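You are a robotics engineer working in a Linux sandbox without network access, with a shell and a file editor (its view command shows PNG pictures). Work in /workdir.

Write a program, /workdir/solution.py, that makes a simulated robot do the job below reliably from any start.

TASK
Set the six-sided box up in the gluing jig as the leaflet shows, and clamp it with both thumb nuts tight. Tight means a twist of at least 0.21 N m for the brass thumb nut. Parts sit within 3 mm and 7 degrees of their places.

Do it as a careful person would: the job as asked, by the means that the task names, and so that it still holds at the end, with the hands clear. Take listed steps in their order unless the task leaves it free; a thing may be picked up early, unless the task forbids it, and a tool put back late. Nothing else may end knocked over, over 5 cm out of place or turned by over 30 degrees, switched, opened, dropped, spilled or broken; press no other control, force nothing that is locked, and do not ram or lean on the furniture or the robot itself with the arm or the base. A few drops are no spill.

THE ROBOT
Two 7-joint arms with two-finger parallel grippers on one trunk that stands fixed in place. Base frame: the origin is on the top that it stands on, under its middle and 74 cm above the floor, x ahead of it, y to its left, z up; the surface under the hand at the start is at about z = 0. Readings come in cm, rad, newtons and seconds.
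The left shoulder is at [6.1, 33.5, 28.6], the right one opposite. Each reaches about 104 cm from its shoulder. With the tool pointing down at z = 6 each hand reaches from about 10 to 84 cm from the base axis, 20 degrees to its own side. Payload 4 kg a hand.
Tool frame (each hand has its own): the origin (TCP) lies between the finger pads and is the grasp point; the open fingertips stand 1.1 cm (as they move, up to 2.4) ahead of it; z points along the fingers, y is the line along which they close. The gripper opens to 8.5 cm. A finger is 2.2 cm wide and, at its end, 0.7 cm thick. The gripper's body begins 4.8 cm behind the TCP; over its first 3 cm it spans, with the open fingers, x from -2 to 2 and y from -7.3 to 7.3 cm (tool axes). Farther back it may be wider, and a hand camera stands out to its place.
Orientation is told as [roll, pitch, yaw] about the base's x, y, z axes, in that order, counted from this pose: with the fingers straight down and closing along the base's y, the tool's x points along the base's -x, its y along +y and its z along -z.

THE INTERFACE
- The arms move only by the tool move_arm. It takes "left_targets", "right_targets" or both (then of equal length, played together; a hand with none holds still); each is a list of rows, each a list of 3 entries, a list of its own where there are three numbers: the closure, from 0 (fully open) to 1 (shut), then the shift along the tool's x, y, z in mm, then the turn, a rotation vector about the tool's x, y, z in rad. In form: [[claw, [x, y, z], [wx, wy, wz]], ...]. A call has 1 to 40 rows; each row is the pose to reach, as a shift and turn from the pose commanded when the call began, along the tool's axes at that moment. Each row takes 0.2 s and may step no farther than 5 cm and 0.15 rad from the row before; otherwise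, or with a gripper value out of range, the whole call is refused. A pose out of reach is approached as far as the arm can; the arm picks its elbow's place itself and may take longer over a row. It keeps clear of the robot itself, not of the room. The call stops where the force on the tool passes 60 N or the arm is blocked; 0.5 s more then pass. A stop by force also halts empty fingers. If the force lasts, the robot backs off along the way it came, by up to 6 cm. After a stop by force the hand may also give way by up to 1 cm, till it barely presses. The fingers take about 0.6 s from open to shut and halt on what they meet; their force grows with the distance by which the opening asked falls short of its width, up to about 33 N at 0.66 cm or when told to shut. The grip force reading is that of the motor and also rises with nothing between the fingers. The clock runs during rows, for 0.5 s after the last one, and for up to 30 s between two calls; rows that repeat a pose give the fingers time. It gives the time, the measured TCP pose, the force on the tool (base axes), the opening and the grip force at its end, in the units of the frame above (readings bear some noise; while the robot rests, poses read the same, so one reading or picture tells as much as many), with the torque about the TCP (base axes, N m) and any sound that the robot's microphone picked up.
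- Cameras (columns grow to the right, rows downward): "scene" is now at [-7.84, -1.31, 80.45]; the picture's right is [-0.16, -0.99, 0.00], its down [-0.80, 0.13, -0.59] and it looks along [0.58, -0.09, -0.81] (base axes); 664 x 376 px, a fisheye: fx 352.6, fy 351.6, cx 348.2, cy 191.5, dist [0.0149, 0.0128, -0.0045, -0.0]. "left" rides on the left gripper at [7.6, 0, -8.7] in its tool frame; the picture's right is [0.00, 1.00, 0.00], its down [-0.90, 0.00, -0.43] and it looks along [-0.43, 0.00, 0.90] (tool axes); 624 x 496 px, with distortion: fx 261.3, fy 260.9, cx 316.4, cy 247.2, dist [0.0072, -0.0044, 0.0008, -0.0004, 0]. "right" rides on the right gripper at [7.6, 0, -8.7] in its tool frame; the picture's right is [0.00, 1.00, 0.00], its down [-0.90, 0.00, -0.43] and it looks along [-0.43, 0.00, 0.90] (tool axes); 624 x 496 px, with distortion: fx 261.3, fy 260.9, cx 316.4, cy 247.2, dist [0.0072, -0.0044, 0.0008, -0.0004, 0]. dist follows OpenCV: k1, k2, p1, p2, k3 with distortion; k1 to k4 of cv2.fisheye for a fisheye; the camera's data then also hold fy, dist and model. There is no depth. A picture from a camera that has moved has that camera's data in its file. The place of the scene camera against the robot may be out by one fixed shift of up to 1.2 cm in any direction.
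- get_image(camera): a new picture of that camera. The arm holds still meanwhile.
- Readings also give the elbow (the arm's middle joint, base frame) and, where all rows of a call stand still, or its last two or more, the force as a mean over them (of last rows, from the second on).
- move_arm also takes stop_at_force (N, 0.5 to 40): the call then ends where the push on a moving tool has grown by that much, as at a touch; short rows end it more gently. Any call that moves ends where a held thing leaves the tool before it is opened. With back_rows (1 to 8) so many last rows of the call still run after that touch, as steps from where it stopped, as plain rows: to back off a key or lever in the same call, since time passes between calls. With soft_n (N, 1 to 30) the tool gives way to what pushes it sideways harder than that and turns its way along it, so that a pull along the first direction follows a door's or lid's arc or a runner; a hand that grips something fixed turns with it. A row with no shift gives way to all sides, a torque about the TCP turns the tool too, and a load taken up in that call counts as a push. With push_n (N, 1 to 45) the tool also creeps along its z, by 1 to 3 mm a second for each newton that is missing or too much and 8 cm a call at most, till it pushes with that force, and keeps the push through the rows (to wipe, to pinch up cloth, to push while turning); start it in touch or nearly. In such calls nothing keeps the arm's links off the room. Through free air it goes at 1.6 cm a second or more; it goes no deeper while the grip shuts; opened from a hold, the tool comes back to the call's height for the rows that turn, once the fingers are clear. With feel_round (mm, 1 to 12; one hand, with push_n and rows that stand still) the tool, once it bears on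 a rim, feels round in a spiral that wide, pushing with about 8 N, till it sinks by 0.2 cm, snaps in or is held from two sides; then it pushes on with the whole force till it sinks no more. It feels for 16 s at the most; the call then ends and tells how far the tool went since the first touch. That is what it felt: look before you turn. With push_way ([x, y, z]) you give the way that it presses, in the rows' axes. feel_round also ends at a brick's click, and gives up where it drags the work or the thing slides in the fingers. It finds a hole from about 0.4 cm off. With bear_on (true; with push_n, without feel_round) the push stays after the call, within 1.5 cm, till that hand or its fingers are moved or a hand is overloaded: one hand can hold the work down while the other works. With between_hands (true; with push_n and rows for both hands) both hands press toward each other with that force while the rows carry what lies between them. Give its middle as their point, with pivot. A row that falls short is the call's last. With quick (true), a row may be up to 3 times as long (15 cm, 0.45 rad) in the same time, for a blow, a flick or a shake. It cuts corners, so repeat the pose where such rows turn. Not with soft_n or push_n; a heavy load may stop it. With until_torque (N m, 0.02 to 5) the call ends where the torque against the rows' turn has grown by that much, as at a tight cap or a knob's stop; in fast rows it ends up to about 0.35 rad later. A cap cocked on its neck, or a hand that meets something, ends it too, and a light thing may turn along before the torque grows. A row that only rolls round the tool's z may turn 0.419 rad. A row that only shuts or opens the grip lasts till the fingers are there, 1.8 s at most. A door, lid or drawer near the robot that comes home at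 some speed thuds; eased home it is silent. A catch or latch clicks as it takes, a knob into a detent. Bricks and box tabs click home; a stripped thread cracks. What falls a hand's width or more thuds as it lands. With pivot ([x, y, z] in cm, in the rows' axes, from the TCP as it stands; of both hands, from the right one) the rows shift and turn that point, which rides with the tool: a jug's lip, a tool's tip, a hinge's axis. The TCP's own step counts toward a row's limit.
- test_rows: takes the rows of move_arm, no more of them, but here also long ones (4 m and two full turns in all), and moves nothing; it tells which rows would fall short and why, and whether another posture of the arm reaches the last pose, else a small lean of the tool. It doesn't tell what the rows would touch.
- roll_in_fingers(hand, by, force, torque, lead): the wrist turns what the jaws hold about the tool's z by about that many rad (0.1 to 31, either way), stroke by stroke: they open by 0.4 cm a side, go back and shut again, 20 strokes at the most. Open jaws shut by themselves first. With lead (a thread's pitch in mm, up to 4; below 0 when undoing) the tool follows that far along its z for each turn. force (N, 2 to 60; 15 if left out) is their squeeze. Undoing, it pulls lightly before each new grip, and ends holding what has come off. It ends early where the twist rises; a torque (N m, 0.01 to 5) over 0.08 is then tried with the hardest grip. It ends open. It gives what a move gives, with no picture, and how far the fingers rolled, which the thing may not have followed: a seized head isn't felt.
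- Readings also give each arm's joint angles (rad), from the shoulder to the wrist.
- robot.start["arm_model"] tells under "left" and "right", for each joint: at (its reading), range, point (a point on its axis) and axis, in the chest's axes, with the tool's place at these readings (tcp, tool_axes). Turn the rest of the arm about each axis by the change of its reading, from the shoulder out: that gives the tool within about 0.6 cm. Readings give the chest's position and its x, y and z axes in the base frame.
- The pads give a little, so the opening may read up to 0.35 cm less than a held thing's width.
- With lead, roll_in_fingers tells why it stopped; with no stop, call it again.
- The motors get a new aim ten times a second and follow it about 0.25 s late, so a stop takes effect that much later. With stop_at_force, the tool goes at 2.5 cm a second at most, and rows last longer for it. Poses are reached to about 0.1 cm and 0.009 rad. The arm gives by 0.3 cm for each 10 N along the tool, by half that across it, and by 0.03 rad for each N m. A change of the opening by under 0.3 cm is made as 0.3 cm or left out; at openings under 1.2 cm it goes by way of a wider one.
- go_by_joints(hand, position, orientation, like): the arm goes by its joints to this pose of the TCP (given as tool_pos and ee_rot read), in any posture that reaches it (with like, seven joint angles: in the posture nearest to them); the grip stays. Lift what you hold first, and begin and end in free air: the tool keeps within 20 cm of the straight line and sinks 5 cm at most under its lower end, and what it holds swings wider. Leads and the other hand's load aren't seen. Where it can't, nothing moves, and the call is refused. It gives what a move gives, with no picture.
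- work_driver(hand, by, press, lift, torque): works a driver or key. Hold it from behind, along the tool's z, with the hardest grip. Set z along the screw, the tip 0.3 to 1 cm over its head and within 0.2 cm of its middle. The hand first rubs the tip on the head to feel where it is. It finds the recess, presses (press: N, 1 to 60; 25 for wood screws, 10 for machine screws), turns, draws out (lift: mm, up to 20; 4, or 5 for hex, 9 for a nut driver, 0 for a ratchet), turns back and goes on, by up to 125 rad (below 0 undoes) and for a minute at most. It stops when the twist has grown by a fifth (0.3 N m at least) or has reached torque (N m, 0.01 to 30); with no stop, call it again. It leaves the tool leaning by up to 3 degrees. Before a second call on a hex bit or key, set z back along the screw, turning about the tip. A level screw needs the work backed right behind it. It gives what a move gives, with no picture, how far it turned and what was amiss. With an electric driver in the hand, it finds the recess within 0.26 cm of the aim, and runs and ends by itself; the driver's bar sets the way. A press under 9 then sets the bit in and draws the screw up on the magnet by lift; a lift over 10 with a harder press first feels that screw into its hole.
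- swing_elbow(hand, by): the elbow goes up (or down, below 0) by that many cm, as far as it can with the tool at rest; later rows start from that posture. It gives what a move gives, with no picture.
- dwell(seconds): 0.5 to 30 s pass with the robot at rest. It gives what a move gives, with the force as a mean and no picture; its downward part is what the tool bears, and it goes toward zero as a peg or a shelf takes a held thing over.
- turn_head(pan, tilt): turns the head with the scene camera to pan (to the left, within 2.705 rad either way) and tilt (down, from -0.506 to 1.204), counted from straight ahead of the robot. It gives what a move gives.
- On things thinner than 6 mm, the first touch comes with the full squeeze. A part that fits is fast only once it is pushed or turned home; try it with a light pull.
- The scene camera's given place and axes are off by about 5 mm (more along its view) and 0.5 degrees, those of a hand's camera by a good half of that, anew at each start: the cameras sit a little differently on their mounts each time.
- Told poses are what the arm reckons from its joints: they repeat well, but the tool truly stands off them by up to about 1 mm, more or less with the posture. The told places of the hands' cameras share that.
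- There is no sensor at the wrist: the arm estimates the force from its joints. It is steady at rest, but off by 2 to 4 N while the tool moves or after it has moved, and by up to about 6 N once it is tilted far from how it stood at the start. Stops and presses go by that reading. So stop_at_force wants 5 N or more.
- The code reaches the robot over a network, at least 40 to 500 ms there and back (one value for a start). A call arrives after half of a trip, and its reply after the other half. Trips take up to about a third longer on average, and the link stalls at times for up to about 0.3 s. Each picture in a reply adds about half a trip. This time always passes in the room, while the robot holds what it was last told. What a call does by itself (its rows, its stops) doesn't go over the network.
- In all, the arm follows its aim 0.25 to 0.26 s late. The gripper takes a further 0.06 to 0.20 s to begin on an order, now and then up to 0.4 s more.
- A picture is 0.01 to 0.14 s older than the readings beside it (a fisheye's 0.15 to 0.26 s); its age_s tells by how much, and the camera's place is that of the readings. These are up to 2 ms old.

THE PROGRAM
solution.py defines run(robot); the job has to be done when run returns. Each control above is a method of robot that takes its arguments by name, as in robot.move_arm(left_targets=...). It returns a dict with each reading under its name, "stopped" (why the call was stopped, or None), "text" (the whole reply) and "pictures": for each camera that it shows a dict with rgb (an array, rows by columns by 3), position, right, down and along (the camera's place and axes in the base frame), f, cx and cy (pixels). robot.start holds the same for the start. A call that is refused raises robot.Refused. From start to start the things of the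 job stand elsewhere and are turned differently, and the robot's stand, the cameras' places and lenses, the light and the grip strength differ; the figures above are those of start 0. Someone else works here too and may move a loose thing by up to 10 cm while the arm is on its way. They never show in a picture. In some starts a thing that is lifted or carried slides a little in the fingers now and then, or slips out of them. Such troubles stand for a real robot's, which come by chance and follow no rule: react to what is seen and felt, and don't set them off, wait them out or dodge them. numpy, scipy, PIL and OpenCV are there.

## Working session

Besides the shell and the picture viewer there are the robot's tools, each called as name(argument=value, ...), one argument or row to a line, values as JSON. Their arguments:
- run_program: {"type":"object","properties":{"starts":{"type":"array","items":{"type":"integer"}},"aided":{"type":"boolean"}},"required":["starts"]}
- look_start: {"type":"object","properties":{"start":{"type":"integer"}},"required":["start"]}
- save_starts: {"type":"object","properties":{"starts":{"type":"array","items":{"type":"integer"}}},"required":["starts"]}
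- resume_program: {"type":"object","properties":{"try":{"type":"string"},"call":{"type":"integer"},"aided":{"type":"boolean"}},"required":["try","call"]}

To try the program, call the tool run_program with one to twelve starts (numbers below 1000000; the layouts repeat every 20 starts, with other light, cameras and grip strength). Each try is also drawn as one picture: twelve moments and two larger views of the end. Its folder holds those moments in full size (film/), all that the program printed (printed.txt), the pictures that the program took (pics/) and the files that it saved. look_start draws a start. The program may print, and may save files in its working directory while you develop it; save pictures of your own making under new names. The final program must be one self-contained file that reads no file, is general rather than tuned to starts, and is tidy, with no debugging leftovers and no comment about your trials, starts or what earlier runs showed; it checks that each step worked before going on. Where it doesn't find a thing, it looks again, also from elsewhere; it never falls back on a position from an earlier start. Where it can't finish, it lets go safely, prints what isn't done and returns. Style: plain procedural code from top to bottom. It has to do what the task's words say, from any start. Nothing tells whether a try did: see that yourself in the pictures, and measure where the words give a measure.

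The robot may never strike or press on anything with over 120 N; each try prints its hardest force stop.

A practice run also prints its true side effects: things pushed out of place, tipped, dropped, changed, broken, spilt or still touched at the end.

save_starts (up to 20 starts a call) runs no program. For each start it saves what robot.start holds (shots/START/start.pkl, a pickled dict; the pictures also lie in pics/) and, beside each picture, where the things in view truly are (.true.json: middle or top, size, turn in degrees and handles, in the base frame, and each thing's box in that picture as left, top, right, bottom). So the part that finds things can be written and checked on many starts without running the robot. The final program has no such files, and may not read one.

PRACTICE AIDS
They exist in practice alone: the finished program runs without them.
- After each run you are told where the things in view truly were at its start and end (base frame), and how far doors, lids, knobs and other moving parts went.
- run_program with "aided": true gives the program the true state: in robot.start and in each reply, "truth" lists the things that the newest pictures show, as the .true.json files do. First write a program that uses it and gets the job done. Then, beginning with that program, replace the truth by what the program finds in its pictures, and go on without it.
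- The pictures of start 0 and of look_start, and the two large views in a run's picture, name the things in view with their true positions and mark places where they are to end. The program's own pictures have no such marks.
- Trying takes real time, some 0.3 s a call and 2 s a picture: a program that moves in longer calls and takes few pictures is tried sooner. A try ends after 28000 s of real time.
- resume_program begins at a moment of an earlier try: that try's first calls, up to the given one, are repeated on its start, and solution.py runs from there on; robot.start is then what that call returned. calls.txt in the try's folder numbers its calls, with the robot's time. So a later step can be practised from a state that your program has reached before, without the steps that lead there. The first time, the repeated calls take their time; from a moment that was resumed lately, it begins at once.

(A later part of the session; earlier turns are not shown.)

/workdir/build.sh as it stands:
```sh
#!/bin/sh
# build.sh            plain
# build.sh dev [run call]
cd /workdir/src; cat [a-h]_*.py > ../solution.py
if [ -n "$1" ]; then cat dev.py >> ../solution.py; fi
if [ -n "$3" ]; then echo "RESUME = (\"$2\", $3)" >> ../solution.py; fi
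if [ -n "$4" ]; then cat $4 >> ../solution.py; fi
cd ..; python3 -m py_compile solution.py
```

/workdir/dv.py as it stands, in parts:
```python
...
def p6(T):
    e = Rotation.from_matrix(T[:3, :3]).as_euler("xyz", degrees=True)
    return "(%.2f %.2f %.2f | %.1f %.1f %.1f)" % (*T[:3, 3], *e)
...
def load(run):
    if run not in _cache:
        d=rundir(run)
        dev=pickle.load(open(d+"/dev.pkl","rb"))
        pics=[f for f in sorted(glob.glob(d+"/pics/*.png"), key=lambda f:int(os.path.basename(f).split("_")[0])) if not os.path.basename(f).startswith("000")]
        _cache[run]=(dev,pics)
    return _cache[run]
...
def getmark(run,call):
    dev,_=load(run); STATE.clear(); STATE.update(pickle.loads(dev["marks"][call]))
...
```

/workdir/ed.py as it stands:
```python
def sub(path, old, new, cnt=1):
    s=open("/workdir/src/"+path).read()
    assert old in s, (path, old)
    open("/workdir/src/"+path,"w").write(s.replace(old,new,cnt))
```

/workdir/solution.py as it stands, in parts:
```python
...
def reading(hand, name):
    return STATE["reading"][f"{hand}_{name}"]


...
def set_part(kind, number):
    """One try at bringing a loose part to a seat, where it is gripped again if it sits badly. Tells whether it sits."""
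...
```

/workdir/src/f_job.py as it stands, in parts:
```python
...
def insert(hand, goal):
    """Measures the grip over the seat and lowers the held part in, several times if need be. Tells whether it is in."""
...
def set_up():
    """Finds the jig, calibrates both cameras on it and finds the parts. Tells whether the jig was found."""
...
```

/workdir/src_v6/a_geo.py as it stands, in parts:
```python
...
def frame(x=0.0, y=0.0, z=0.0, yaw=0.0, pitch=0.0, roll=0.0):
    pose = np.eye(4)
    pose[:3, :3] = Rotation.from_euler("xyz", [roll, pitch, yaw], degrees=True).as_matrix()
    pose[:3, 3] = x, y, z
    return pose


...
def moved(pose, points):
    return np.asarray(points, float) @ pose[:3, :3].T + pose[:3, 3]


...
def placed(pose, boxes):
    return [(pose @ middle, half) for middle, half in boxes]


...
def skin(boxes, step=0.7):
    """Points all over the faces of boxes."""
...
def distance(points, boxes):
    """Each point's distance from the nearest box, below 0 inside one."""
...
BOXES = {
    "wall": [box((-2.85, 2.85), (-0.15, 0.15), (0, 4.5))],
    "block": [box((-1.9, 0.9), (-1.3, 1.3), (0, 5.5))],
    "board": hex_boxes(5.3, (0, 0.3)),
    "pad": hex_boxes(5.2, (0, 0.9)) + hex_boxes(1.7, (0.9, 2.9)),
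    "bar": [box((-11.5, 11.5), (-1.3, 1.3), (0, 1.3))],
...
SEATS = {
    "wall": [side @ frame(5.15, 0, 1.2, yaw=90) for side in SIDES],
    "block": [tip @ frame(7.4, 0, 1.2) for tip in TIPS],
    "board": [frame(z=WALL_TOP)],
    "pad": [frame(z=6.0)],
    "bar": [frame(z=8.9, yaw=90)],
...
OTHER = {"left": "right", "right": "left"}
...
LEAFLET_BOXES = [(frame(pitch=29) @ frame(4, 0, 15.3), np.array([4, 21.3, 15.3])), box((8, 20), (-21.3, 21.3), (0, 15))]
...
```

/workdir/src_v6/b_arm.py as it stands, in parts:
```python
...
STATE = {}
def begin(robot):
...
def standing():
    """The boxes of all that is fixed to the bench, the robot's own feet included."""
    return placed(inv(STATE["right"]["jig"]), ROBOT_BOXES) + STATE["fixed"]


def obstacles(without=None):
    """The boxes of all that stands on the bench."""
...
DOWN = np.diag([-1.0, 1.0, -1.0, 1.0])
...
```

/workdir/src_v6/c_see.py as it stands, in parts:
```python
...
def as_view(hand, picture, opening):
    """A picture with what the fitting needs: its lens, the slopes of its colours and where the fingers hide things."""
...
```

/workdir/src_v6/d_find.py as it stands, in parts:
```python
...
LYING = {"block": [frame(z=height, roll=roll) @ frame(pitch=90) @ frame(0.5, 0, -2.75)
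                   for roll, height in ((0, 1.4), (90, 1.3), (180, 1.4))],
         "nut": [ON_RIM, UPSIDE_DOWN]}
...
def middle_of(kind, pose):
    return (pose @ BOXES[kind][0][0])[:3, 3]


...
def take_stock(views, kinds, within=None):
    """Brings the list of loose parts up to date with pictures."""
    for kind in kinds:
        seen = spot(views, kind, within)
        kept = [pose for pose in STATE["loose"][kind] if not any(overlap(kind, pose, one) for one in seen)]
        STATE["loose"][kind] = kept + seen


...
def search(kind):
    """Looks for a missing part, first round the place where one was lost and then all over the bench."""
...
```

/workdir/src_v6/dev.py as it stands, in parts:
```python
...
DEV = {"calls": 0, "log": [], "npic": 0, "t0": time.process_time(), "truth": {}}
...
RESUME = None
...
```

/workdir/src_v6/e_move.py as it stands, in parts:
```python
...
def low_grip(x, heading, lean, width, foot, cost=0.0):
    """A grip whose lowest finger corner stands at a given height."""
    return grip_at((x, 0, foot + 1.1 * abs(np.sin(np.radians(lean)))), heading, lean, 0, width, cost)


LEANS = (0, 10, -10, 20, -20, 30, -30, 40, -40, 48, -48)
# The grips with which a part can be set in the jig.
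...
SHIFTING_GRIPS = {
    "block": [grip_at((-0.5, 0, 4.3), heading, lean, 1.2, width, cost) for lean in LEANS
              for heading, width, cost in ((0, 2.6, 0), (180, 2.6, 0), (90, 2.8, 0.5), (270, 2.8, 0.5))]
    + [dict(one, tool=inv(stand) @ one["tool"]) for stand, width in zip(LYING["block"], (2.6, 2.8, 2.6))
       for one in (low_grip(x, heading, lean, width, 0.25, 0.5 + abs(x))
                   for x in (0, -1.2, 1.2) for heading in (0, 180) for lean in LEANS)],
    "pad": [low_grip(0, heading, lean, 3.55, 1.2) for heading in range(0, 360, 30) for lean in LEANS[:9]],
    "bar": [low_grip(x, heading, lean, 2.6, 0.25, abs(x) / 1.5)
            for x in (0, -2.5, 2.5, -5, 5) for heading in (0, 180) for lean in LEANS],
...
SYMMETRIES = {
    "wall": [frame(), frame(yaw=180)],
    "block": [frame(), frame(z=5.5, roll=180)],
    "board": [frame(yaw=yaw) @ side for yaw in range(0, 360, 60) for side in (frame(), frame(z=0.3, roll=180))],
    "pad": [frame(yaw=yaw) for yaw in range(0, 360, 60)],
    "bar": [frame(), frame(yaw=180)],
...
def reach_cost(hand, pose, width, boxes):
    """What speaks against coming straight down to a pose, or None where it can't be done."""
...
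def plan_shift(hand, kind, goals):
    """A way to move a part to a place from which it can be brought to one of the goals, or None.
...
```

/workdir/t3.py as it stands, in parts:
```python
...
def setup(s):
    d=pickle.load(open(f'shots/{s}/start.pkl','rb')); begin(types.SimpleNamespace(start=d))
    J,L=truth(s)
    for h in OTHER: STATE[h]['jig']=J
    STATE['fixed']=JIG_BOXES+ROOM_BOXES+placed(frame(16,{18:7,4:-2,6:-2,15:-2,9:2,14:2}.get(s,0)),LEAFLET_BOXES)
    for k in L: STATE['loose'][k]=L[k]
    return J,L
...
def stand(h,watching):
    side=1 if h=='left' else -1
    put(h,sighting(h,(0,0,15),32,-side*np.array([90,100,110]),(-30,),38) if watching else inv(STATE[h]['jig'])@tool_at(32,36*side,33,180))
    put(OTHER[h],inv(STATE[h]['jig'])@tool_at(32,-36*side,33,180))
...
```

View /workdir/v/a.png

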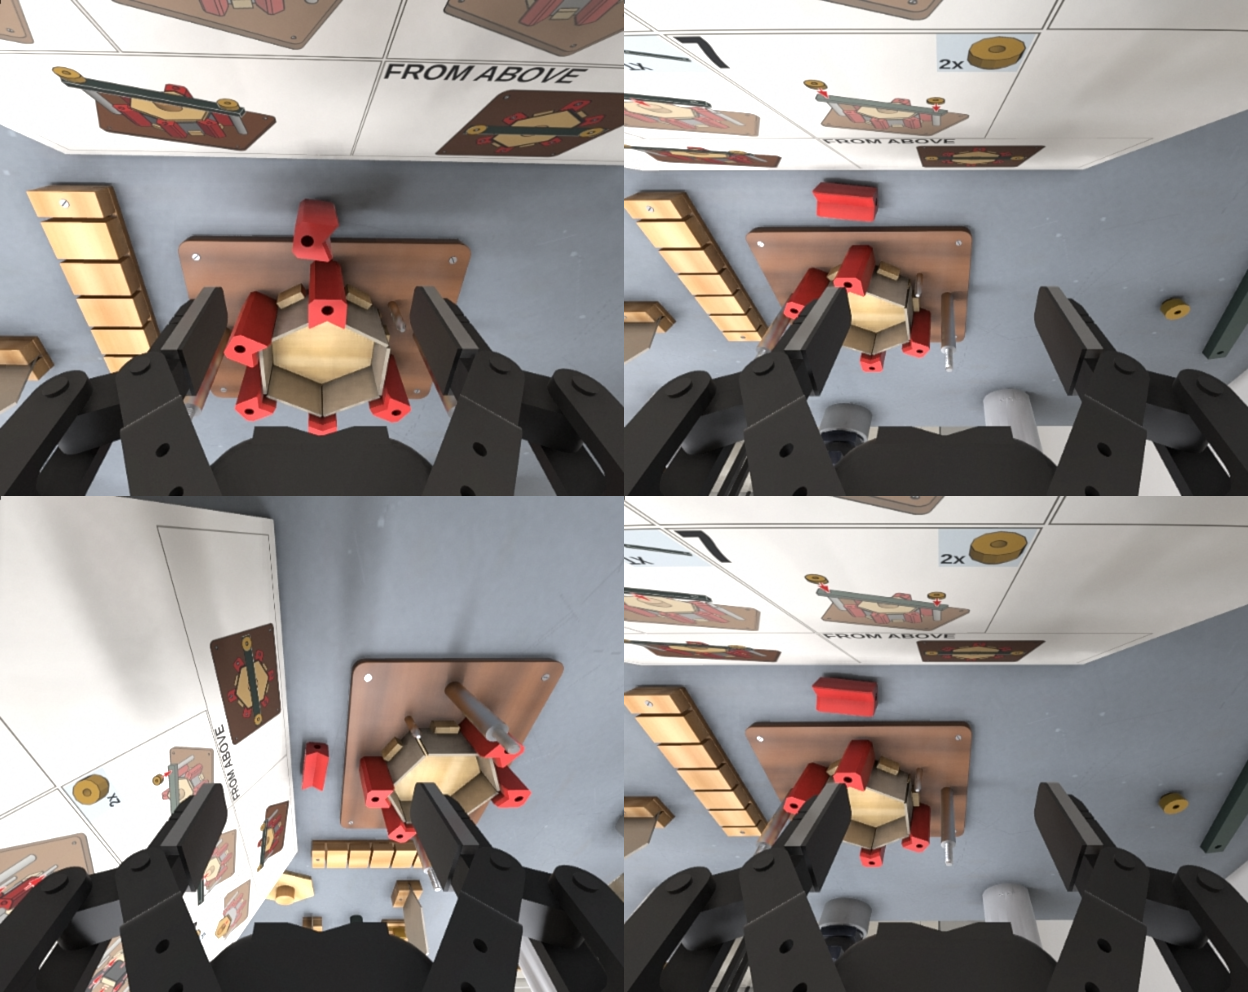

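```bash
cd /workdir && cat > z.py <<'E'
from dv import *
import time, t3
getmark("runs/032_start59",285)
for h in OTHER: STATE[h].setdefault("barred",[])
t3.stand("left",False)
seat=SEATS["block"][5]; goals=[seat@u for u in SYMMETRIES["block"]]
for k in (0,1,2):
  for yaw in (92,-88):
    STATE["loose"]["block"]=[frame(13.7,0.2,yaw=yaw)@LYING["block"][k]]
    t=time.time()
    m=plan_shift("right","block",goals) or plan_shift("left","block",goals)
    print(k,yaw,m and (m["hand"],round(m["cost"],1),m["grip"]["width"],p6(m["part"]@m["grip"]["tool"]@DOWN),p6(m["goal"])),"%.0fs"%(time.time()-t),flush=True)
E
python3 z.py
python3 - <<'E'
import sys; sys.path.insert(0,'/workdir')
from ed import sub
sub("e_move.py",'''    + [dict(one, tool=inv(stand) @ one["tool"]) for stand, width in zip(LYING["block"], (2.6, 2.8, 2.6))
       for one in (low_grip(x, heading, lean, width, 0.25, 0.5 + abs(x))
                   for x in (0, -1.2, 1.2) for heading in (0, 180) for lean in LEANS)],
''','''    + [dict(one, tool=inv(stand) @ one["tool"]) for stand, width in zip(LYING["block"], (2.6, 2.8, 2.6))
       for one in [low_grip(x, heading, lean, width, 0.25, 0.5 + abs(x))
                   for x in (0, -1.2, 1.2) for heading in (0, 180) for lean in LEANS]
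       + [low_grip(0, heading, lean, 5.5, 0.25, 2) for heading in (90, 270) for lean in LEANS[:7]]],
''')
E
echo with end grips; python3 z.py
```

```text
0 92 ('right', np.float64(6.7), 2.6, '(13.63 2.22 2.88 | -0.0 -20.0 -88.0)', '(10.62 -21.62 0.90 | 60.0 90.0 0.0)') 23s
0 -88 ('right', np.float64(6.7), 2.6, '(13.63 2.22 2.88 | -0.0 -20.0 -88.0)', '(13.38 -26.38 0.90 | -120.0 90.0 0.0)') 23s
1 92 ('right', np.float64(7.2), 2.8, '(13.63 2.22 2.87 | -0.0 -20.0 -88.0)', '(11.06 -21.37 1.30 | 90.0 0.0 30.0)') 22s
1 -88 ('right', np.float64(7.2), 2.8, '(13.63 2.22 2.87 | 0.0 -20.0 -88.0)', '(12.94 -26.63 1.30 | 90.0 0.0 -150.0)') 22s
2 92 ('right', np.float64(6.7), 2.6, '(13.63 2.22 2.88 | 0.0 -20.0 -88.0)', '(10.62 -21.62 1.90 | 120.0 -90.0 0.0)') 22s
2 -88 ('right', np.float64(6.7), 2.6, '(13.63 2.22 2.88 | 0.0 -20.0 -88.0)', '(13.38 -26.38 1.90 | -60.0 -90.0 0.0)') 22s
with end grips
0 92 ('right', np.float64(2.5), 5.5, '(13.35 0.19 2.42 | 0.0 10.0 -178.0)', '(12.00 -26.75 0.90 | -90.0 90.0 0.0)') 22s
0 -88 ('right', np.float64(2.5), 5.5, '(13.35 0.19 2.42 | 0.0 10.0 -178.0)', '(12.00 -21.25 0.90 | 90.0 90.0 0.0)') 23s
1 92 ('right', np.float64(2.5), 5.5, '(13.35 0.19 2.42 | 0.0 10.0 -178.0)', '(11.50 -26.75 1.30 | 90.0 0.0 180.0)') 22s
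1 -88 ('right', np.float64(2.5), 5.5, '(13.35 0.19 2.42 | 0.0 10.0 -178.0)', '(12.50 -21.25 1.30 | 90.0 0.0 -0.0)') 22s
2 92 ('right', np.float64(2.5), 5.5, '(13.35 0.19 2.42 | 0.0 10.0 -178.0)', '(12.00 -26.75 1.90 | -90.0 -90.0 0.0)') 22s
2 -88 ('right', np.float64(2.5), 5.5, '(13.35 0.19 2.42 | 0.0 10.0 -178.0)', '(12.00 -21.25 1.90 | 90.0 -90.0 0.0)') 22s<sys>:0: UserWarning: Gimbal lock detected. Setting third angle to zero since it is not possible to uniquely determine all angles.
<sys>:0: UserWarning: Gimbal lock detected. Setting third angle to zero since it is not possible to uniquely determine all angles.
```

save_starts(
  starts=[99],
)

```text
shots/99: start.pkl, pics/000_scene.true.json, pics/000_right.true.json, pics/000_left.true.json
```

```bash
cd /workdir && cat runs/034_start99/pics/347_right.json; echo; cat > rebuild.py <<'E'
"""rebuild.py RUN START : STATE after set_up, from the pictures of a plain run"""
from dv import *
import types
def picture(f):
    j=json.load(open(f[:-4]+".json")); j["rgb"]=np.array(Image.open(f).convert("RGB")); return j
def rebuild(run,start):
    d=pickle.load(open(f"shots/{start}/start.pkl","rb")); begin(types.SimpleNamespace(start=d))
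    pics=iter([f for f in sorted(glob.glob(f"runs/{run}/pics/*.png")) if "/000_" not in f])
    def look(hand):
        f=next(pics); assert hand in f,(hand,f); p=picture(f); v=as_view(hand,p,8.5); v["rgb"]=p["rgb"]; v["n"]=int(os.path.basename(f)[:3]); return v
    keep={k:getattr(S,k) for k in ("look","travel","park","jump","set_opening")}
    S.look=look; S.travel=lambda h,p:p is not None; S.park=lambda h:True; S.jump=lambda *a:None; S.set_opening=lambda *a:None
    print(S.set_up())
    for k,f in keep.items(): setattr(S,k,f)
def view(run,n):
    f=glob.glob(f"runs/{run}/pics/%03d_*.png"%n)[0]; p=picture(f); v=as_view("left" if "left" in f else "right",p,8.5); v["rgb"]=p["rgb"]; v["n"]=n; return v
E
cat > z2.py <<'E'
from rebuild import *
import t3
rebuild("034_start99",99)
print(p6(STATE["right"]["jig"]),p6(STATE["fixed"][-2][0]@inv(LEAFLET_BOXES[0][0])),{k:len(v) for k,v in STATE["loose"].items()})
STATE["loose"].update(wall=[],block=[]); STATE["seated"].update(wall=dict(enumerate(SEATS["wall"])),block=dict(enumerate(SEATS["block"][:5])))
STATE["lost"]=np.array([12,1,9.])
pickle.dump({"marks":{301:pickle.dumps({k:v for k,v in STATE.items() if k!="robot"})}},open("runs/034_start99/dev.pkl","wb"))
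take_stock([view("034_start99",n) for n in (347,349)],["block"],(STATE["lost"],18))
print([(p6(p),middle_of("block",p)) for p in STATE["loose"]["block"]])
t3.stand("left",False)
seat=SEATS["block"][5]; goals=[seat@u for u in SYMMETRIES["block"]]
allg=SHIFTING_GRIPS["block"]
for g in ([x for x in allg if x["width"]<5],allg):
    SHIFTING_GRIPS["block"]=g
    m=plan_shift("right","block",goals) or plan_shift("left","block",goals)
    print(m and (m["hand"],round(m["cost"],1),m["grip"]["width"],p6(m["part"]@m["grip"]["tool"]@DOWN),p6(m["goal"])))
E
python3 -W ignore z2.py
```

```text
{"position": [62.3, -19.99, 25.27], "right": [-0.0018, -1.0, 0.0011], "down": [-0.8166, 0.0021, 0.5772], "along": [-0.5772, 0.0001, -0.8166], "f": 261.3, "cx": 316.4, "cy": 247.2, "fy": 260.9, "dist": [0.0072, -0.0044, 0.0008, -0.0004, 0], "model": "radial", "age_s": 0.093}
True
(37.03 -11.01 -0.05 | -0.0 0.0 0.1) (16.66 -1.72 -0.00 | -0.0 0.7 -0.2) {'wall': 6, 'block': 6, 'board': 1, 'pad': 1, 'bar': 1, 'nut': 2}
[('(13.96 2.98 0.76 | -55.0 89.1 -151.6)', array([13.65,  0.25,  1.28]))]
None
('right', np.float64(2.6), 5.5, '(13.32 0.30 2.31 | 0.5 9.3 173.5)', '(12.00 -17.25 0.90 | 90.0 90.0 0.0)')
```

```bash
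cd /workdir && cat > extra.py <<'E'
_resume0 = _resume
def _resume(robot):
    _resume0(robot)
    STATE["reading"] = robot.start
    for h in OTHER: STATE[h].update(aim=None, load=None, opening=reading(h, "width"))
def work():
    out = any(set_part("block", 5) for _ in range(4))
    return None if out else "block"
E
./build.sh dev 034_start99 301 ../extra.py; tail -12 solution.py
```

```text
            return number in STATE["seated"][kind] or inner(*a)
        return outer
    globals()[_n] = _skipping(globals()[_n], _k)
RESUME = ("034_start99", 301)
_resume0 = _resume
def _resume(robot):
    _resume0(robot)
    STATE["reading"] = robot.start
    for h in OTHER: STATE[h].update(aim=None, load=None, opening=reading(h, "width"))
def work():
    out = any(set_part("block", 5) for _ in range(4))
    return None if out else "block"
```

resume_program(
  try="runs/034_start99",
  call=301,
  aided=true,
)

```text
start 99: the program ran to its end; ended at 1144 s after 149 calls; force stops 0; side effects: none; picture: runs/036_start99/film.png
truly, at the start (base frame, cm): small wall board middle [31.0, 8.5, 2.9], turned -90.0 degrees; small wall board middle [34.6, 8.5, 2.9], turned -90.0 degrees; small wall board middle [38.2, 8.5, 2.9], turned -90.0 degrees; small wall board middle [41.8, 8.5, 2.9], turned -90.0 degrees; small wall board middle [45.4, 8.5, 2.9], turned -90.0 degrees; small wall board middle [49.0, 8.5, 2.9], turned -90.0 degrees; red corner block middle [50.1, -29.1, 2.8], turned -97.0 degrees; red corner block middle [33.8, -36.9, 2.8], turned -19.0 degrees; red corner block middle [22.9, -24.3, 2.8], turned -128.0 degrees; red corner block middle [40.2, -29.4, 2.8], turned 90.0 degrees; red corner block middle [49.0, -10.1, 2.8], turned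 83.0 degrees; red corner block middle [42.1, -45.0, 2.8], turned -6.0 degrees; six-sided bottom board middle [33.0, 22.5, 5.9], turned -180.0 degrees; pressing pad middle [56.5, 20.8, 1.5], turned 125.0 degrees; green clamp bar middle [33.8, -61.6, 0.7], turned -166.0 degrees; brass thumb nut middle [60.7, -39.0, 0.9], turned 125.0 degrees
truly, at the end (base frame, cm): small wall board middle [41.5, -8.4, 3.5], turned -60.0 degrees; small wall board middle [32.5, -8.5, 3.5], turned -120.0 degrees; small wall board middle [41.5, -13.5, 3.5], turned -120.0 degrees; small wall board middle [32.6, -13.6, 3.5], turned -60.0 degrees; small wall board middle [37.0, -5.9, 3.5], turned -180.0 degrees; small wall board middle [37.0, -16.1, 3.5], turned 0.0 degrees; red corner block middle [30.1, -11.0, 4.0], turned -180.0 degrees; red corner block middle [43.9, -11.0, 4.0], turned 0.0 degrees; red corner block middle [33.6, -5.1, 4.0], turned 120.0 degrees; red corner block middle [40.4, -5.1, 4.0], turned 60.0 degrees; red corner block middle [40.5, -16.9, 4.0], turned -60.0 degrees; red corner block middle [33.5, -17.0, 4.0], turned -120.0 degrees; six-sided bottom board middle [33.0, 22.5, 5.9], turned -180.0 degrees; pressing pad middle [56.5, 20.8, 1.5], turned 125.0 degrees; green clamp bar middle [33.8, -61.6, 0.7], turned -166.0 degrees; brass thumb nut middle [60.7, -39.0, 0.9], turned 125.0 degrees
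solution.py:1640: UserWarning: Gimbal lock detected. Setting third angle to zero since it is not possible to uniquely determine all angles.
  text = show(out, *a, **k)
The box is set up and both nuts are tight.
```

```bash
cd /workdir && cut -c1-230 runs/036_start99/log.txt
```

```text
[301 738s] MARK set_part block 5
[301 738s] MARK search block
[305 745s] spot pic 2 block (13.35 -2.54 0.91 | -86.4 89.8 -3.3)
[306 758s] plan_shift block right cost 2.6 goal (12.00 -22.75 0.90 | -90.0 90.0 0.0)
[310 788s] look_again block pic 3 support 0.72 at (13.37 -2.56 0.89 | -66.7 89.9 16.4) -> (13.37 -2.56 0.88 | -21.2 89.6 61.9) moved 0.04 0.3
[316 800s] move_arm right (13.32 0.20 9.46 | -179.6 -10.2 -7.0) [0.5, 0.9, 0.1] [-0.24, -0.06, -0.02] 3.11 row 4 (right hand): the held thing left the tool; the comman 
[316 800s] pick right block False width 3.11 part (13.35 -2.54 0.91 | -86.4 89.8 -3.3) grip (-1.52 0.35 2.75 | -90.0 -0.0 80.0)
[318 803s] MARK search block
[323 812s] spot pic 6 block (13.27 1.16 1.31 | 90.2 0.9 -4.0)
[324 827s] plan_shift block right cost 2.6 goal (12.50 -17.25 1.30 | 90.0 0.0 -0.0)
[328 857s] look_again block pic 7 support 0.88 at (13.25 1.17 1.26 | 88.8 1.3 -3.7) -> (13.25 1.17 1.26 | 88.8 1.3 -3.7) moved 0.05 1.5
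[334 868s] pick right block True width 5.53 part (13.27 1.16 1.31 | 90.2 0.9 -4.0) grip (-0.85 1.12 2.75 | 90.0 0.0 -170.0)
[336 871s] TRUE held red corner block off in part axes [-0.04  0.05  0.  ] tilt 89 yaw 0.0 believed (49.54 -28.25 5.26 | 90.1 0.2 0.1)
[336 871s] measure_grip right True pic 9 support 0.67 change in part frame (-0.01 0.00 0.03 | 0.0 0.0 1.2)
[339 879s] lower_into True off (0.07 0.04 -0.01 | -0.2 -0.1 0.2) force [0.3, 0.0, 5.5]
[341 882s] set_down True
[342 886s] plan_shift block right cost 2.5 goal (12.00 -28.00 5.50 | 180.0 0.0 -60.0)
[347 897s] look_again block pic 10 support 0.84 at (12.59 -17.30 1.29 | 90.1 1.6 -0.2) -> (12.59 -17.30 1.29 | 90.1 1.7 -0.2) moved 0.11 1.7
[353 908s] pick right block True width 2.75 part (12.50 -17.25 1.30 | 90.0 0.0 -0.0) grip (-0.50 1.49 1.22 | -180.0 -50.0 90.0)
[354 910s] go_by_joints right (12.14 -18.50 15.04 | -177.8 39.7 91.2) [0.5, -0.5, -0.7] [-0.14, -0.24, -0.18] 2.75 refused: it found no way there; nothing moved 
[355 911s] go_by_joints right (13.58 -20.54 14.02 | 178.0 37.9 87.0) [0.9, -2.1, 0.2] [0.26, -0.13, 0.01] 0.0 stopped (right hand): the held thing left the tool; the comm ['heard: thud']
[355 911s] creep stopped (right hand): the held thing left the tool; the commanded pose is now the measured one [ 0.41  0.7  -0.03  1.67  0.67  1.19  0.7 ]
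[355 911s] travel FAILED right to (10.44 -28.32 8.29 | 180.0 -50.0 30.0)
[355 911s] set_down False
[357 914s] MARK search block
[362 924s] spot pic 13 block (11.38 -25.40 1.30 | 90.1 0.3 137.9)
[363 934s] plan_shift block right cost 0.6 goal (6.19 -22.13 1.30 | 90.0 0.0 150.0)
[367 964s] look_again block pic 14 support 0.78 at (11.44 -25.44 1.24 | 89.5 5.5 137.9) -> (11.44 -25.44 1.24 | 89.5 5.5 137.9) moved 0.09 5.2
[373 975s] pick right block True width 2.75 part (11.38 -25.40 1.30 | 90.1 0.3 137.9) grip (-0.50 1.34 2.75 | -90.0 90.0 0.0)
[375 976s] TRUE held red corner block off in part axes [ 0.06  0.09 -0.02] tilt 91 yaw 150.0 believed (43.26 -33.15 5.32 | 90.2 0.1 150.2)
[375 976s] measure_grip right True pic 16 support 0.57 change in part frame (-0.01 0.10 -0.05 | 0.5 0.0 0.0)
[378 984s] lower_into True off (-0.03 -0.02 0.02 | -0.0 0.1 0.1) force [0.4, 0.4, 3.7]
[380 987s] set_down True
[381 990s] plan_shift block right cost 9.7 goal (12.00 -24.00 0.00 | 0.0 0.0 120.0)
[386 1010s] look_again block pic 17 support 0.78 at (6.26 -22.13 1.28 | 89.5 1.1 149.8) -> (6.26 -22.13 1.28 | 89.5 1.2 149.8) moved 0.07 1.3
[392 1021s] pick right block True width 2.75 part (6.19 -22.13 1.30 | 90.0 0.0 150.0) grip (-0.50 1.36 3.32 | 0.0 42.0 90.0)
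[393 1023s] go_by_joints right (8.26 -19.48 24.07 | 178.3 47.5 58.6) [0.9, -0.9, -0.5] [0.01, -0.02, -0.22] 2.75 refused: it found no way there; nothing moved 
[404 1042s] creep None [-0.5   0.15  0.01  2.24  1.98 -0.68 -1.19]
[406 1047s] TRUE held red corner block off in part axes [-0.02  0.08  0.  ] tilt 1 yaw 119.0 believed (49.10 -35.01 3.95 | 0.0 0.0 120.1)
[406 1047s] measure_grip right True pic 19 support 0.59 change in part frame (-0.08 0.06 0.24 | -0.3 0.0 0.0)
[409 1055s] move_arm right (11.18 -25.01 3.38 | 179.9 -42.0 30.1) [-0.7, 0.5, 1.7] [-0.44, -0.16, -0.11] 2.75 row 15 (right hand): touch; the commanded pose now lies on t 
[410 1057s] lower_into True off (-0.04 -0.12 0.30 | -0.3 0.1 0.1) force [-1.2, -0.4, 10.0]
[412 1061s] set_down True
[416 1071s] look_again block pic 20 support 0.34 at (12.52 -24.00 -0.01 | -0.0 -0.0 38.0) -> (12.06 -23.99 0.00 | 0.0 -0.0 118.5) moved 0.06 1.5
[422 1082s] pick right block True width 2.59 part (12.00 -24.00 0.00 | 0.0 0.0 120.0) grip (-0.96 0.00 5.91 | 0.0 -20.0 0.0)
[423 1085s] go_by_joints right (8.67 -18.24 12.31 | -179.8 19.9 -3.4) [1.0, -0.4, -1.0] [0.06, 0.07, -0.17] 0.0 stopped (right hand): the held thing left the tool; the comm 
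[423 1085s] travel FAILED right to (3.46 -5.99 14.15 | 180.0 20.0 120.0)
[423 1085s] insert False
[423 1085s] MARK set_part block 5
[425 1088s] MARK search block
[430 1096s] spot pic 22 block (8.16 -18.77 -0.03 | -0.1 -0.1 -179.8)
[432 1107s] look_again block pic 23 support 0.30 at (8.80 -18.37 -0.03 | -0.1 0.0 93.4) -> (8.19 -18.78 -0.03 | -0.0 -0.1 -178.8) moved 0.03 1.0
[438 1118s] pick right block True width 2.59 part (8.16 -18.77 -0.03 | -0.1 -0.1 -179.8) grip (-0.71 0.00 5.98 | 0.0 -10.0 0.0)
[440 1123s] TRUE held red corner block off in part axes [ 0.01 -0.04  0.12] tilt 1 yaw -60.0 believed (40.97 -17.81 8.13 | -0.2 -0.1 -59.9)
[440 1123s] measure_grip right True pic 24 support 0.72 change in part frame (0.11 0.01 0.02 | 0.0 -0.8 -0.0)
[440 1123s] jig_in pic 24 support 0.92 at (-0.01 -0.00 0.00 | 0.0 0.0 -0.0)
[443 1134s] lower_into True off (0.03 0.02 0.01 | 0.0 -0.0 0.0) force [-0.4, -0.4, 3.3]
[443 1134s] insert True
[447 1139s] check_seat block True pic 25 support 0.77 at (3.80 -6.57 1.38 | -0.2 -3.3 -60.1) off (0.19 0.00 0.18 | -0.2 -3.3 -0.1)
[448 1144s] cpu 87
```

```bash
cd /workdir && python3 - <<'E'
import glob,re,collections
picks=collections.Counter(); drops=collections.Counter()
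for f in sorted(glob.glob('runs/*/log.txt')):
    kind=None; out=[]
    for l in open(f):
        m=re.search(r"look_again (\w+) pic",l)
        if m: kind=m[1]
        m=re.search(r"pick (left|right) (\w+) True",l)
        if m: picks[m[2]]+=1
        if "left the tool" in l and "creep" not in l:
            drops[kind]+=1; out.append((kind,l.split("]")[0][1:],l.split("] ")[1].split(")")[0]))
    if out: print(f,out)
print(picks,drops)
E
```

```text
runs/015_start2/log.txt [('block', '319 687s', 'move_arm right (7.50 -32.89 8.00 | -179.6 19.7 -119.6')]
runs/015_start30/log.txt [('block', '257 628s', 'move_arm right (-9.19 -37.27 13.06 | -180.0 9.9 -64.4')]
runs/016_start45/log.txt [('block', '372 826s', 'move_arm right (-5.15 -17.57 13.02 | -180.0 9.8 51.8')]
runs/016_start48/log.txt [('block', '281 653s', 'move_arm right (1.98 -37.54 13.02 | -179.9 -0.2 -96.7')]
runs/016_start50/log.txt [('pad', '502 1252s', 'move_arm left (20.42 33.03 10.24 | 179.8 -0.2 -16.6')]
runs/016_start51/log.txt [('block', '273 670s', 'move_arm right (-18.40 -10.53 12.90 | -179.9 20.0 58.6'), ('block', '441 1173s', 'move_arm right (11.97 -43.06 12.93 | 179.8 20.0 91.8')]
runs/026_start50/log.txt [(None, '390 1031s', 'move_arm left (2.81 -1.93 10.85 | 179.9 -0.0 -33.9')]
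runs/029_start50/log.txt [('block', '297 759s', 'go_by_joints right (-9.91 -40.75 10.98 | -178.0 39.9 -25.8'), ('block', '331 850s', 'move_arm right (7.30 -39.65 13.02 | 179.9 -10.1 -30.2')]
runs/029_start51/log.txt [('block', '305 740s', 'go_by_joints right (11.11 -44.46 18.99 | 179.9 20.0 -149.6')]
runs/029_start52/log.txt [('block', '371 891s', 'go_by_joints right (6.53 -12.93 13.67 | -179.8 -10.2 -46.5'), ('nut', '497 1210s', 'go_by_joints right (6.81 -31.48 8.08 | 179.8 10.0 8.2')]
runs/029_start56/log.txt [('nut', '454 1080s', 'move_arm right (8.08 -16.52 9.72 | -179.8 -0.2 60.9')]
runs/029_start57/log.txt [('block', '256 593s', 'go_by_joints right (-3.52 -16.95 13.63 | 179.8 10.2 75.8'), ('pad', '395 911s', 'move_arm left (11.90 31.41 10.36 | 180.0 -0.0 16.2')]
runs/032_start45/log.txt [('nut', '422 920s', 'move_arm right (12.25 -39.86 9.77 | 179.9 -0.1 28.0'), ('nut', '458 998s', 'go_by_joints right (-21.83 -26.12 9.74 | -180.0 30.1 56.9')]
runs/032_start59/log.txt [('nut', '425 1157s', 'go_by_joints right (12.28 -18.07 11.20 | 179.9 -0.1 -46.5')]
runs/032_start60/log.txt [('bar', '364 826s', 'move_arm right (20.64 -38.00 9.80 | -179.9 9.7 -54.0')]
runs/032_start76/log.txt [('block', '320 724s', 'move_arm right (21.08 -36.01 12.97 | -180.0 10.0 0.0'), ('block', '386 879s', 'move_arm right (19.94 -31.94 7.37 | 179.9 20.0 -59.9')]
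runs/036_start99/log.txt [('block', '316 800s', 'move_arm right (13.32 0.20 9.46 | -179.6 -10.2 -7.0'), ('block', '355 911s', 'go_by_joints right (13.58 -20.54 14.02 | 178.0 37.9 87.0'), ('block', '423 1085s', 'go_by_joints right (8.67 -18.24 12.31 | -179.8 19.9 -3.4')]
Counter({'block': 316, 'wall': 272, 'nut': 87, 'board': 42, 'pad': 38, 'bar': 33}) Counter({'block': 16, 'nut': 5, 'pad': 2, None: 1, 'bar': 1})
```

```bash
cd /workdir && cat > z3.py <<'E'
from dv import *
import t3,sys
rng=np.random.default_rng(int(sys.argv[1]))
tot={};bad={}
def ok(kind,p,grips):
    for h in ("right","left"):
        t3.stand(OTHER[h],False)
        bx=obstacles(without=p)
        for g in sorted(grips,key=lambda g:g["cost"]):
            pose=p@g["tool"]
            if abs(pose[2,1])<=0.3 and reach_cost(h,pose,g["width"],bx) is not None: return True
    return False
for s in range(int(sys.argv[1]),20,2):
    J,L=t3.setup(s)
    STATE["loose"]["wall"]=[]; STATE["seated"]["wall"]=dict(enumerate(SEATS["wall"])); STATE["seated"]["block"]=dict(enumerate(SEATS["block"][:5]))
    for kind in ("block","nut"):
        first=list(STATE["loose"][kind])
        if kind=="nut": STATE["loose"].update(block=[],bar=[],pad=[],board=[]); STATE["seated"].update({k:dict(enumerate(SEATS[k])) for k in ("block","board","pad","bar")})
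        for b in first:
            for rep in range(6):
                xy=b[:2,3]+rng.normal(size=2)*2.5
                st=([frame()]+LYING[kind])[rng.integers(1+len(LYING[kind]))]
                p=frame(*xy,yaw=rng.uniform(0,360))@st
                STATE["loose"][kind]=[p]
                if distance(skin(placed(p,BOXES[kind])),obstacles(without=p)).min()<0: continue
                tot[kind]=tot.get(kind,0)+1
                if not ok(kind,p,SHIFTING_GRIPS[kind]):
                    bad[kind]=bad.get(kind,0)+1
                    print(s,kind,"jig",J[:2,3],"mid",middle_of(kind,p),"base",moved(J,middle_of(kind,p))[:2],"axis",p[:3,2],"gap %.1f"%distance(skin(placed(p,BOXES[kind])),obstacles(without=p)).min(),"fixedgap %.1f"%distance(skin(placed(p,BOXES[kind])),standing()).min(),flush=True)
print(tot,bad)
E
(python3 -W ignore z3.py 0 > v/z0.txt & python3 -W ignore z3.py 1 > v/z1.txt; wait); cat v/z0.txt v/z1.txt
```

```text
4 nut jig [32.  9.] mid [ 20.51 -48.94   1.46] base [ 52.51 -39.94] axis [-0.33 -0.94  0.  ] gap 12.8 fixedgap 12.8
6 block jig [37.  4.] mid [ 27.91 -26.81   2.75] base [ 64.91 -22.81] axis [0. 0. 1.] gap 1.7 fixedgap 1.7
14 block jig [37. -6.] mid [-24.94 -33.78   1.4 ] base [ 12.06 -39.78] axis [-0.29 -0.96 -0.  ] gap 0.5 fixedgap 0.5
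16 block jig [27. -1.] mid [-16.72   1.22   1.3 ] base [10.28  0.22] axis [0.08 1.   0.  ] gap 2.7 fixedgap 2.7
16 nut jig [27. -1.] mid [-12.08 -29.8    1.46] base [ 14.92 -30.8 ] axis [ 0.36 -0.93  0.  ] gap 2.5 fixedgap 2.5
{'block': 317, 'nut': 59} {'nut': 2, 'block': 3}
7 block jig [ 27. -11.] mid [-22.42   1.12   2.75] base [ 4.58 -9.88] axis [0. 0. 1.] gap 2.6 fixedgap 2.6
11 nut jig [37.  9.] mid [ -6.51 -50.41   1.46] base [ 30.49 -41.41] axis [-0.54  0.84  0.  ] gap 11.1 fixedgap 11.1
17 block jig [37. -1.] mid [-23.56 -32.57   1.4 ] base [ 13.44 -33.57] axis [-0.44  0.9  -0.  ] gap 0.3 fixedgap 0.3
17 nut jig [37. -1.] mid [  3.27 -18.01   1.46] base [ 40.27 -19.01] axis [-0.92  0.38  0.  ] gap 3.9 fixedgap 3.9
17 nut jig [37. -1.] mid [  5.1  -19.46   1.46] base [ 42.1  -20.46] axis [-0.97  0.24  0.  ] gap 5.4 fixedgap 5.4
19 nut jig [ 37. -11.] mid [ 20.45 -24.07   1.46] base [ 57.45 -35.07] axis [0.79 0.62 0.  ] gap 1.1 fixedgap 1.1
{'block': 286, 'nut': 54} {'block': 2, 'nut': 4}
```

```bash
cd /workdir && python3 - <<'E'
from ed import sub
sub("e_move.py",'''    + [dict(one, tool=inv(stand) @ one["tool"]) for stand, width in zip(LYING["block"], (2.6, 2.8, 2.6))
       for one in [low_grip(x, heading, lean, width, 0.25, 0.5 + abs(x))
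                   for x in (0, -1.2, 1.2) for heading in (0, 180) for lean in LEANS]
       + [low_grip(0, heading, lean, 5.5, 0.25, 2) for heading in (90, 270) for lean in LEANS[:7]]],
''','''    + [one for stand, width in zip(LYING["block"], (2.6, 2.8, 2.6)) for one in fallen_block_grips(stand, width)],
''')
sub("e_move.py",'''LEANS = (0, 10,''','''def fallen_block_grips(stand, width):
    """The grips of a block that lies in a given way: across it, or by its two ends where there is no room for that."""
    across = [low_grip(x, heading, lean, width, 0.25, 0.5 + abs(x))
              for x in (0, -1.2, 1.2) for heading in (0, 180) for lean in LEANS]
    by_ends = [low_grip(0, heading, lean, 5.5, 0.25, 2) for heading in (90, 270) for lean in LEANS[:7]]
    return [dict(one, tool=inv(stand) @ one["tool"]) for one in across + by_ends]


LEANS = (0, 10,''')
E
./build.sh; awk 'length>120{print FILENAME":"FNR": "length}' solution.py; grep -c "DEV\|pickle\|RESUME" solution.py; python3 -W ignore z2.py; cp -r src src_v7; md5sum solution.py
```

```text
0
True
(37.03 -11.01 -0.05 | -0.0 0.0 0.1) (16.66 -1.72 -0.00 | -0.0 0.7 -0.2) {'wall': 6, 'block': 6, 'board': 1, 'pad': 1, 'bar': 1, 'nut': 2}
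[('(13.96 2.98 0.76 | -55.0 89.1 -151.6)', array([13.65,  0.25,  1.28]))]
None
('right', np.float64(2.6), 5.5, '(13.32 0.30 2.31 | 0.5 9.3 173.5)', '(12.00 -17.25 0.90 | 90.0 90.0 0.0)')
0d0156528b0bba1b410e60020a36843c  solution.py
```

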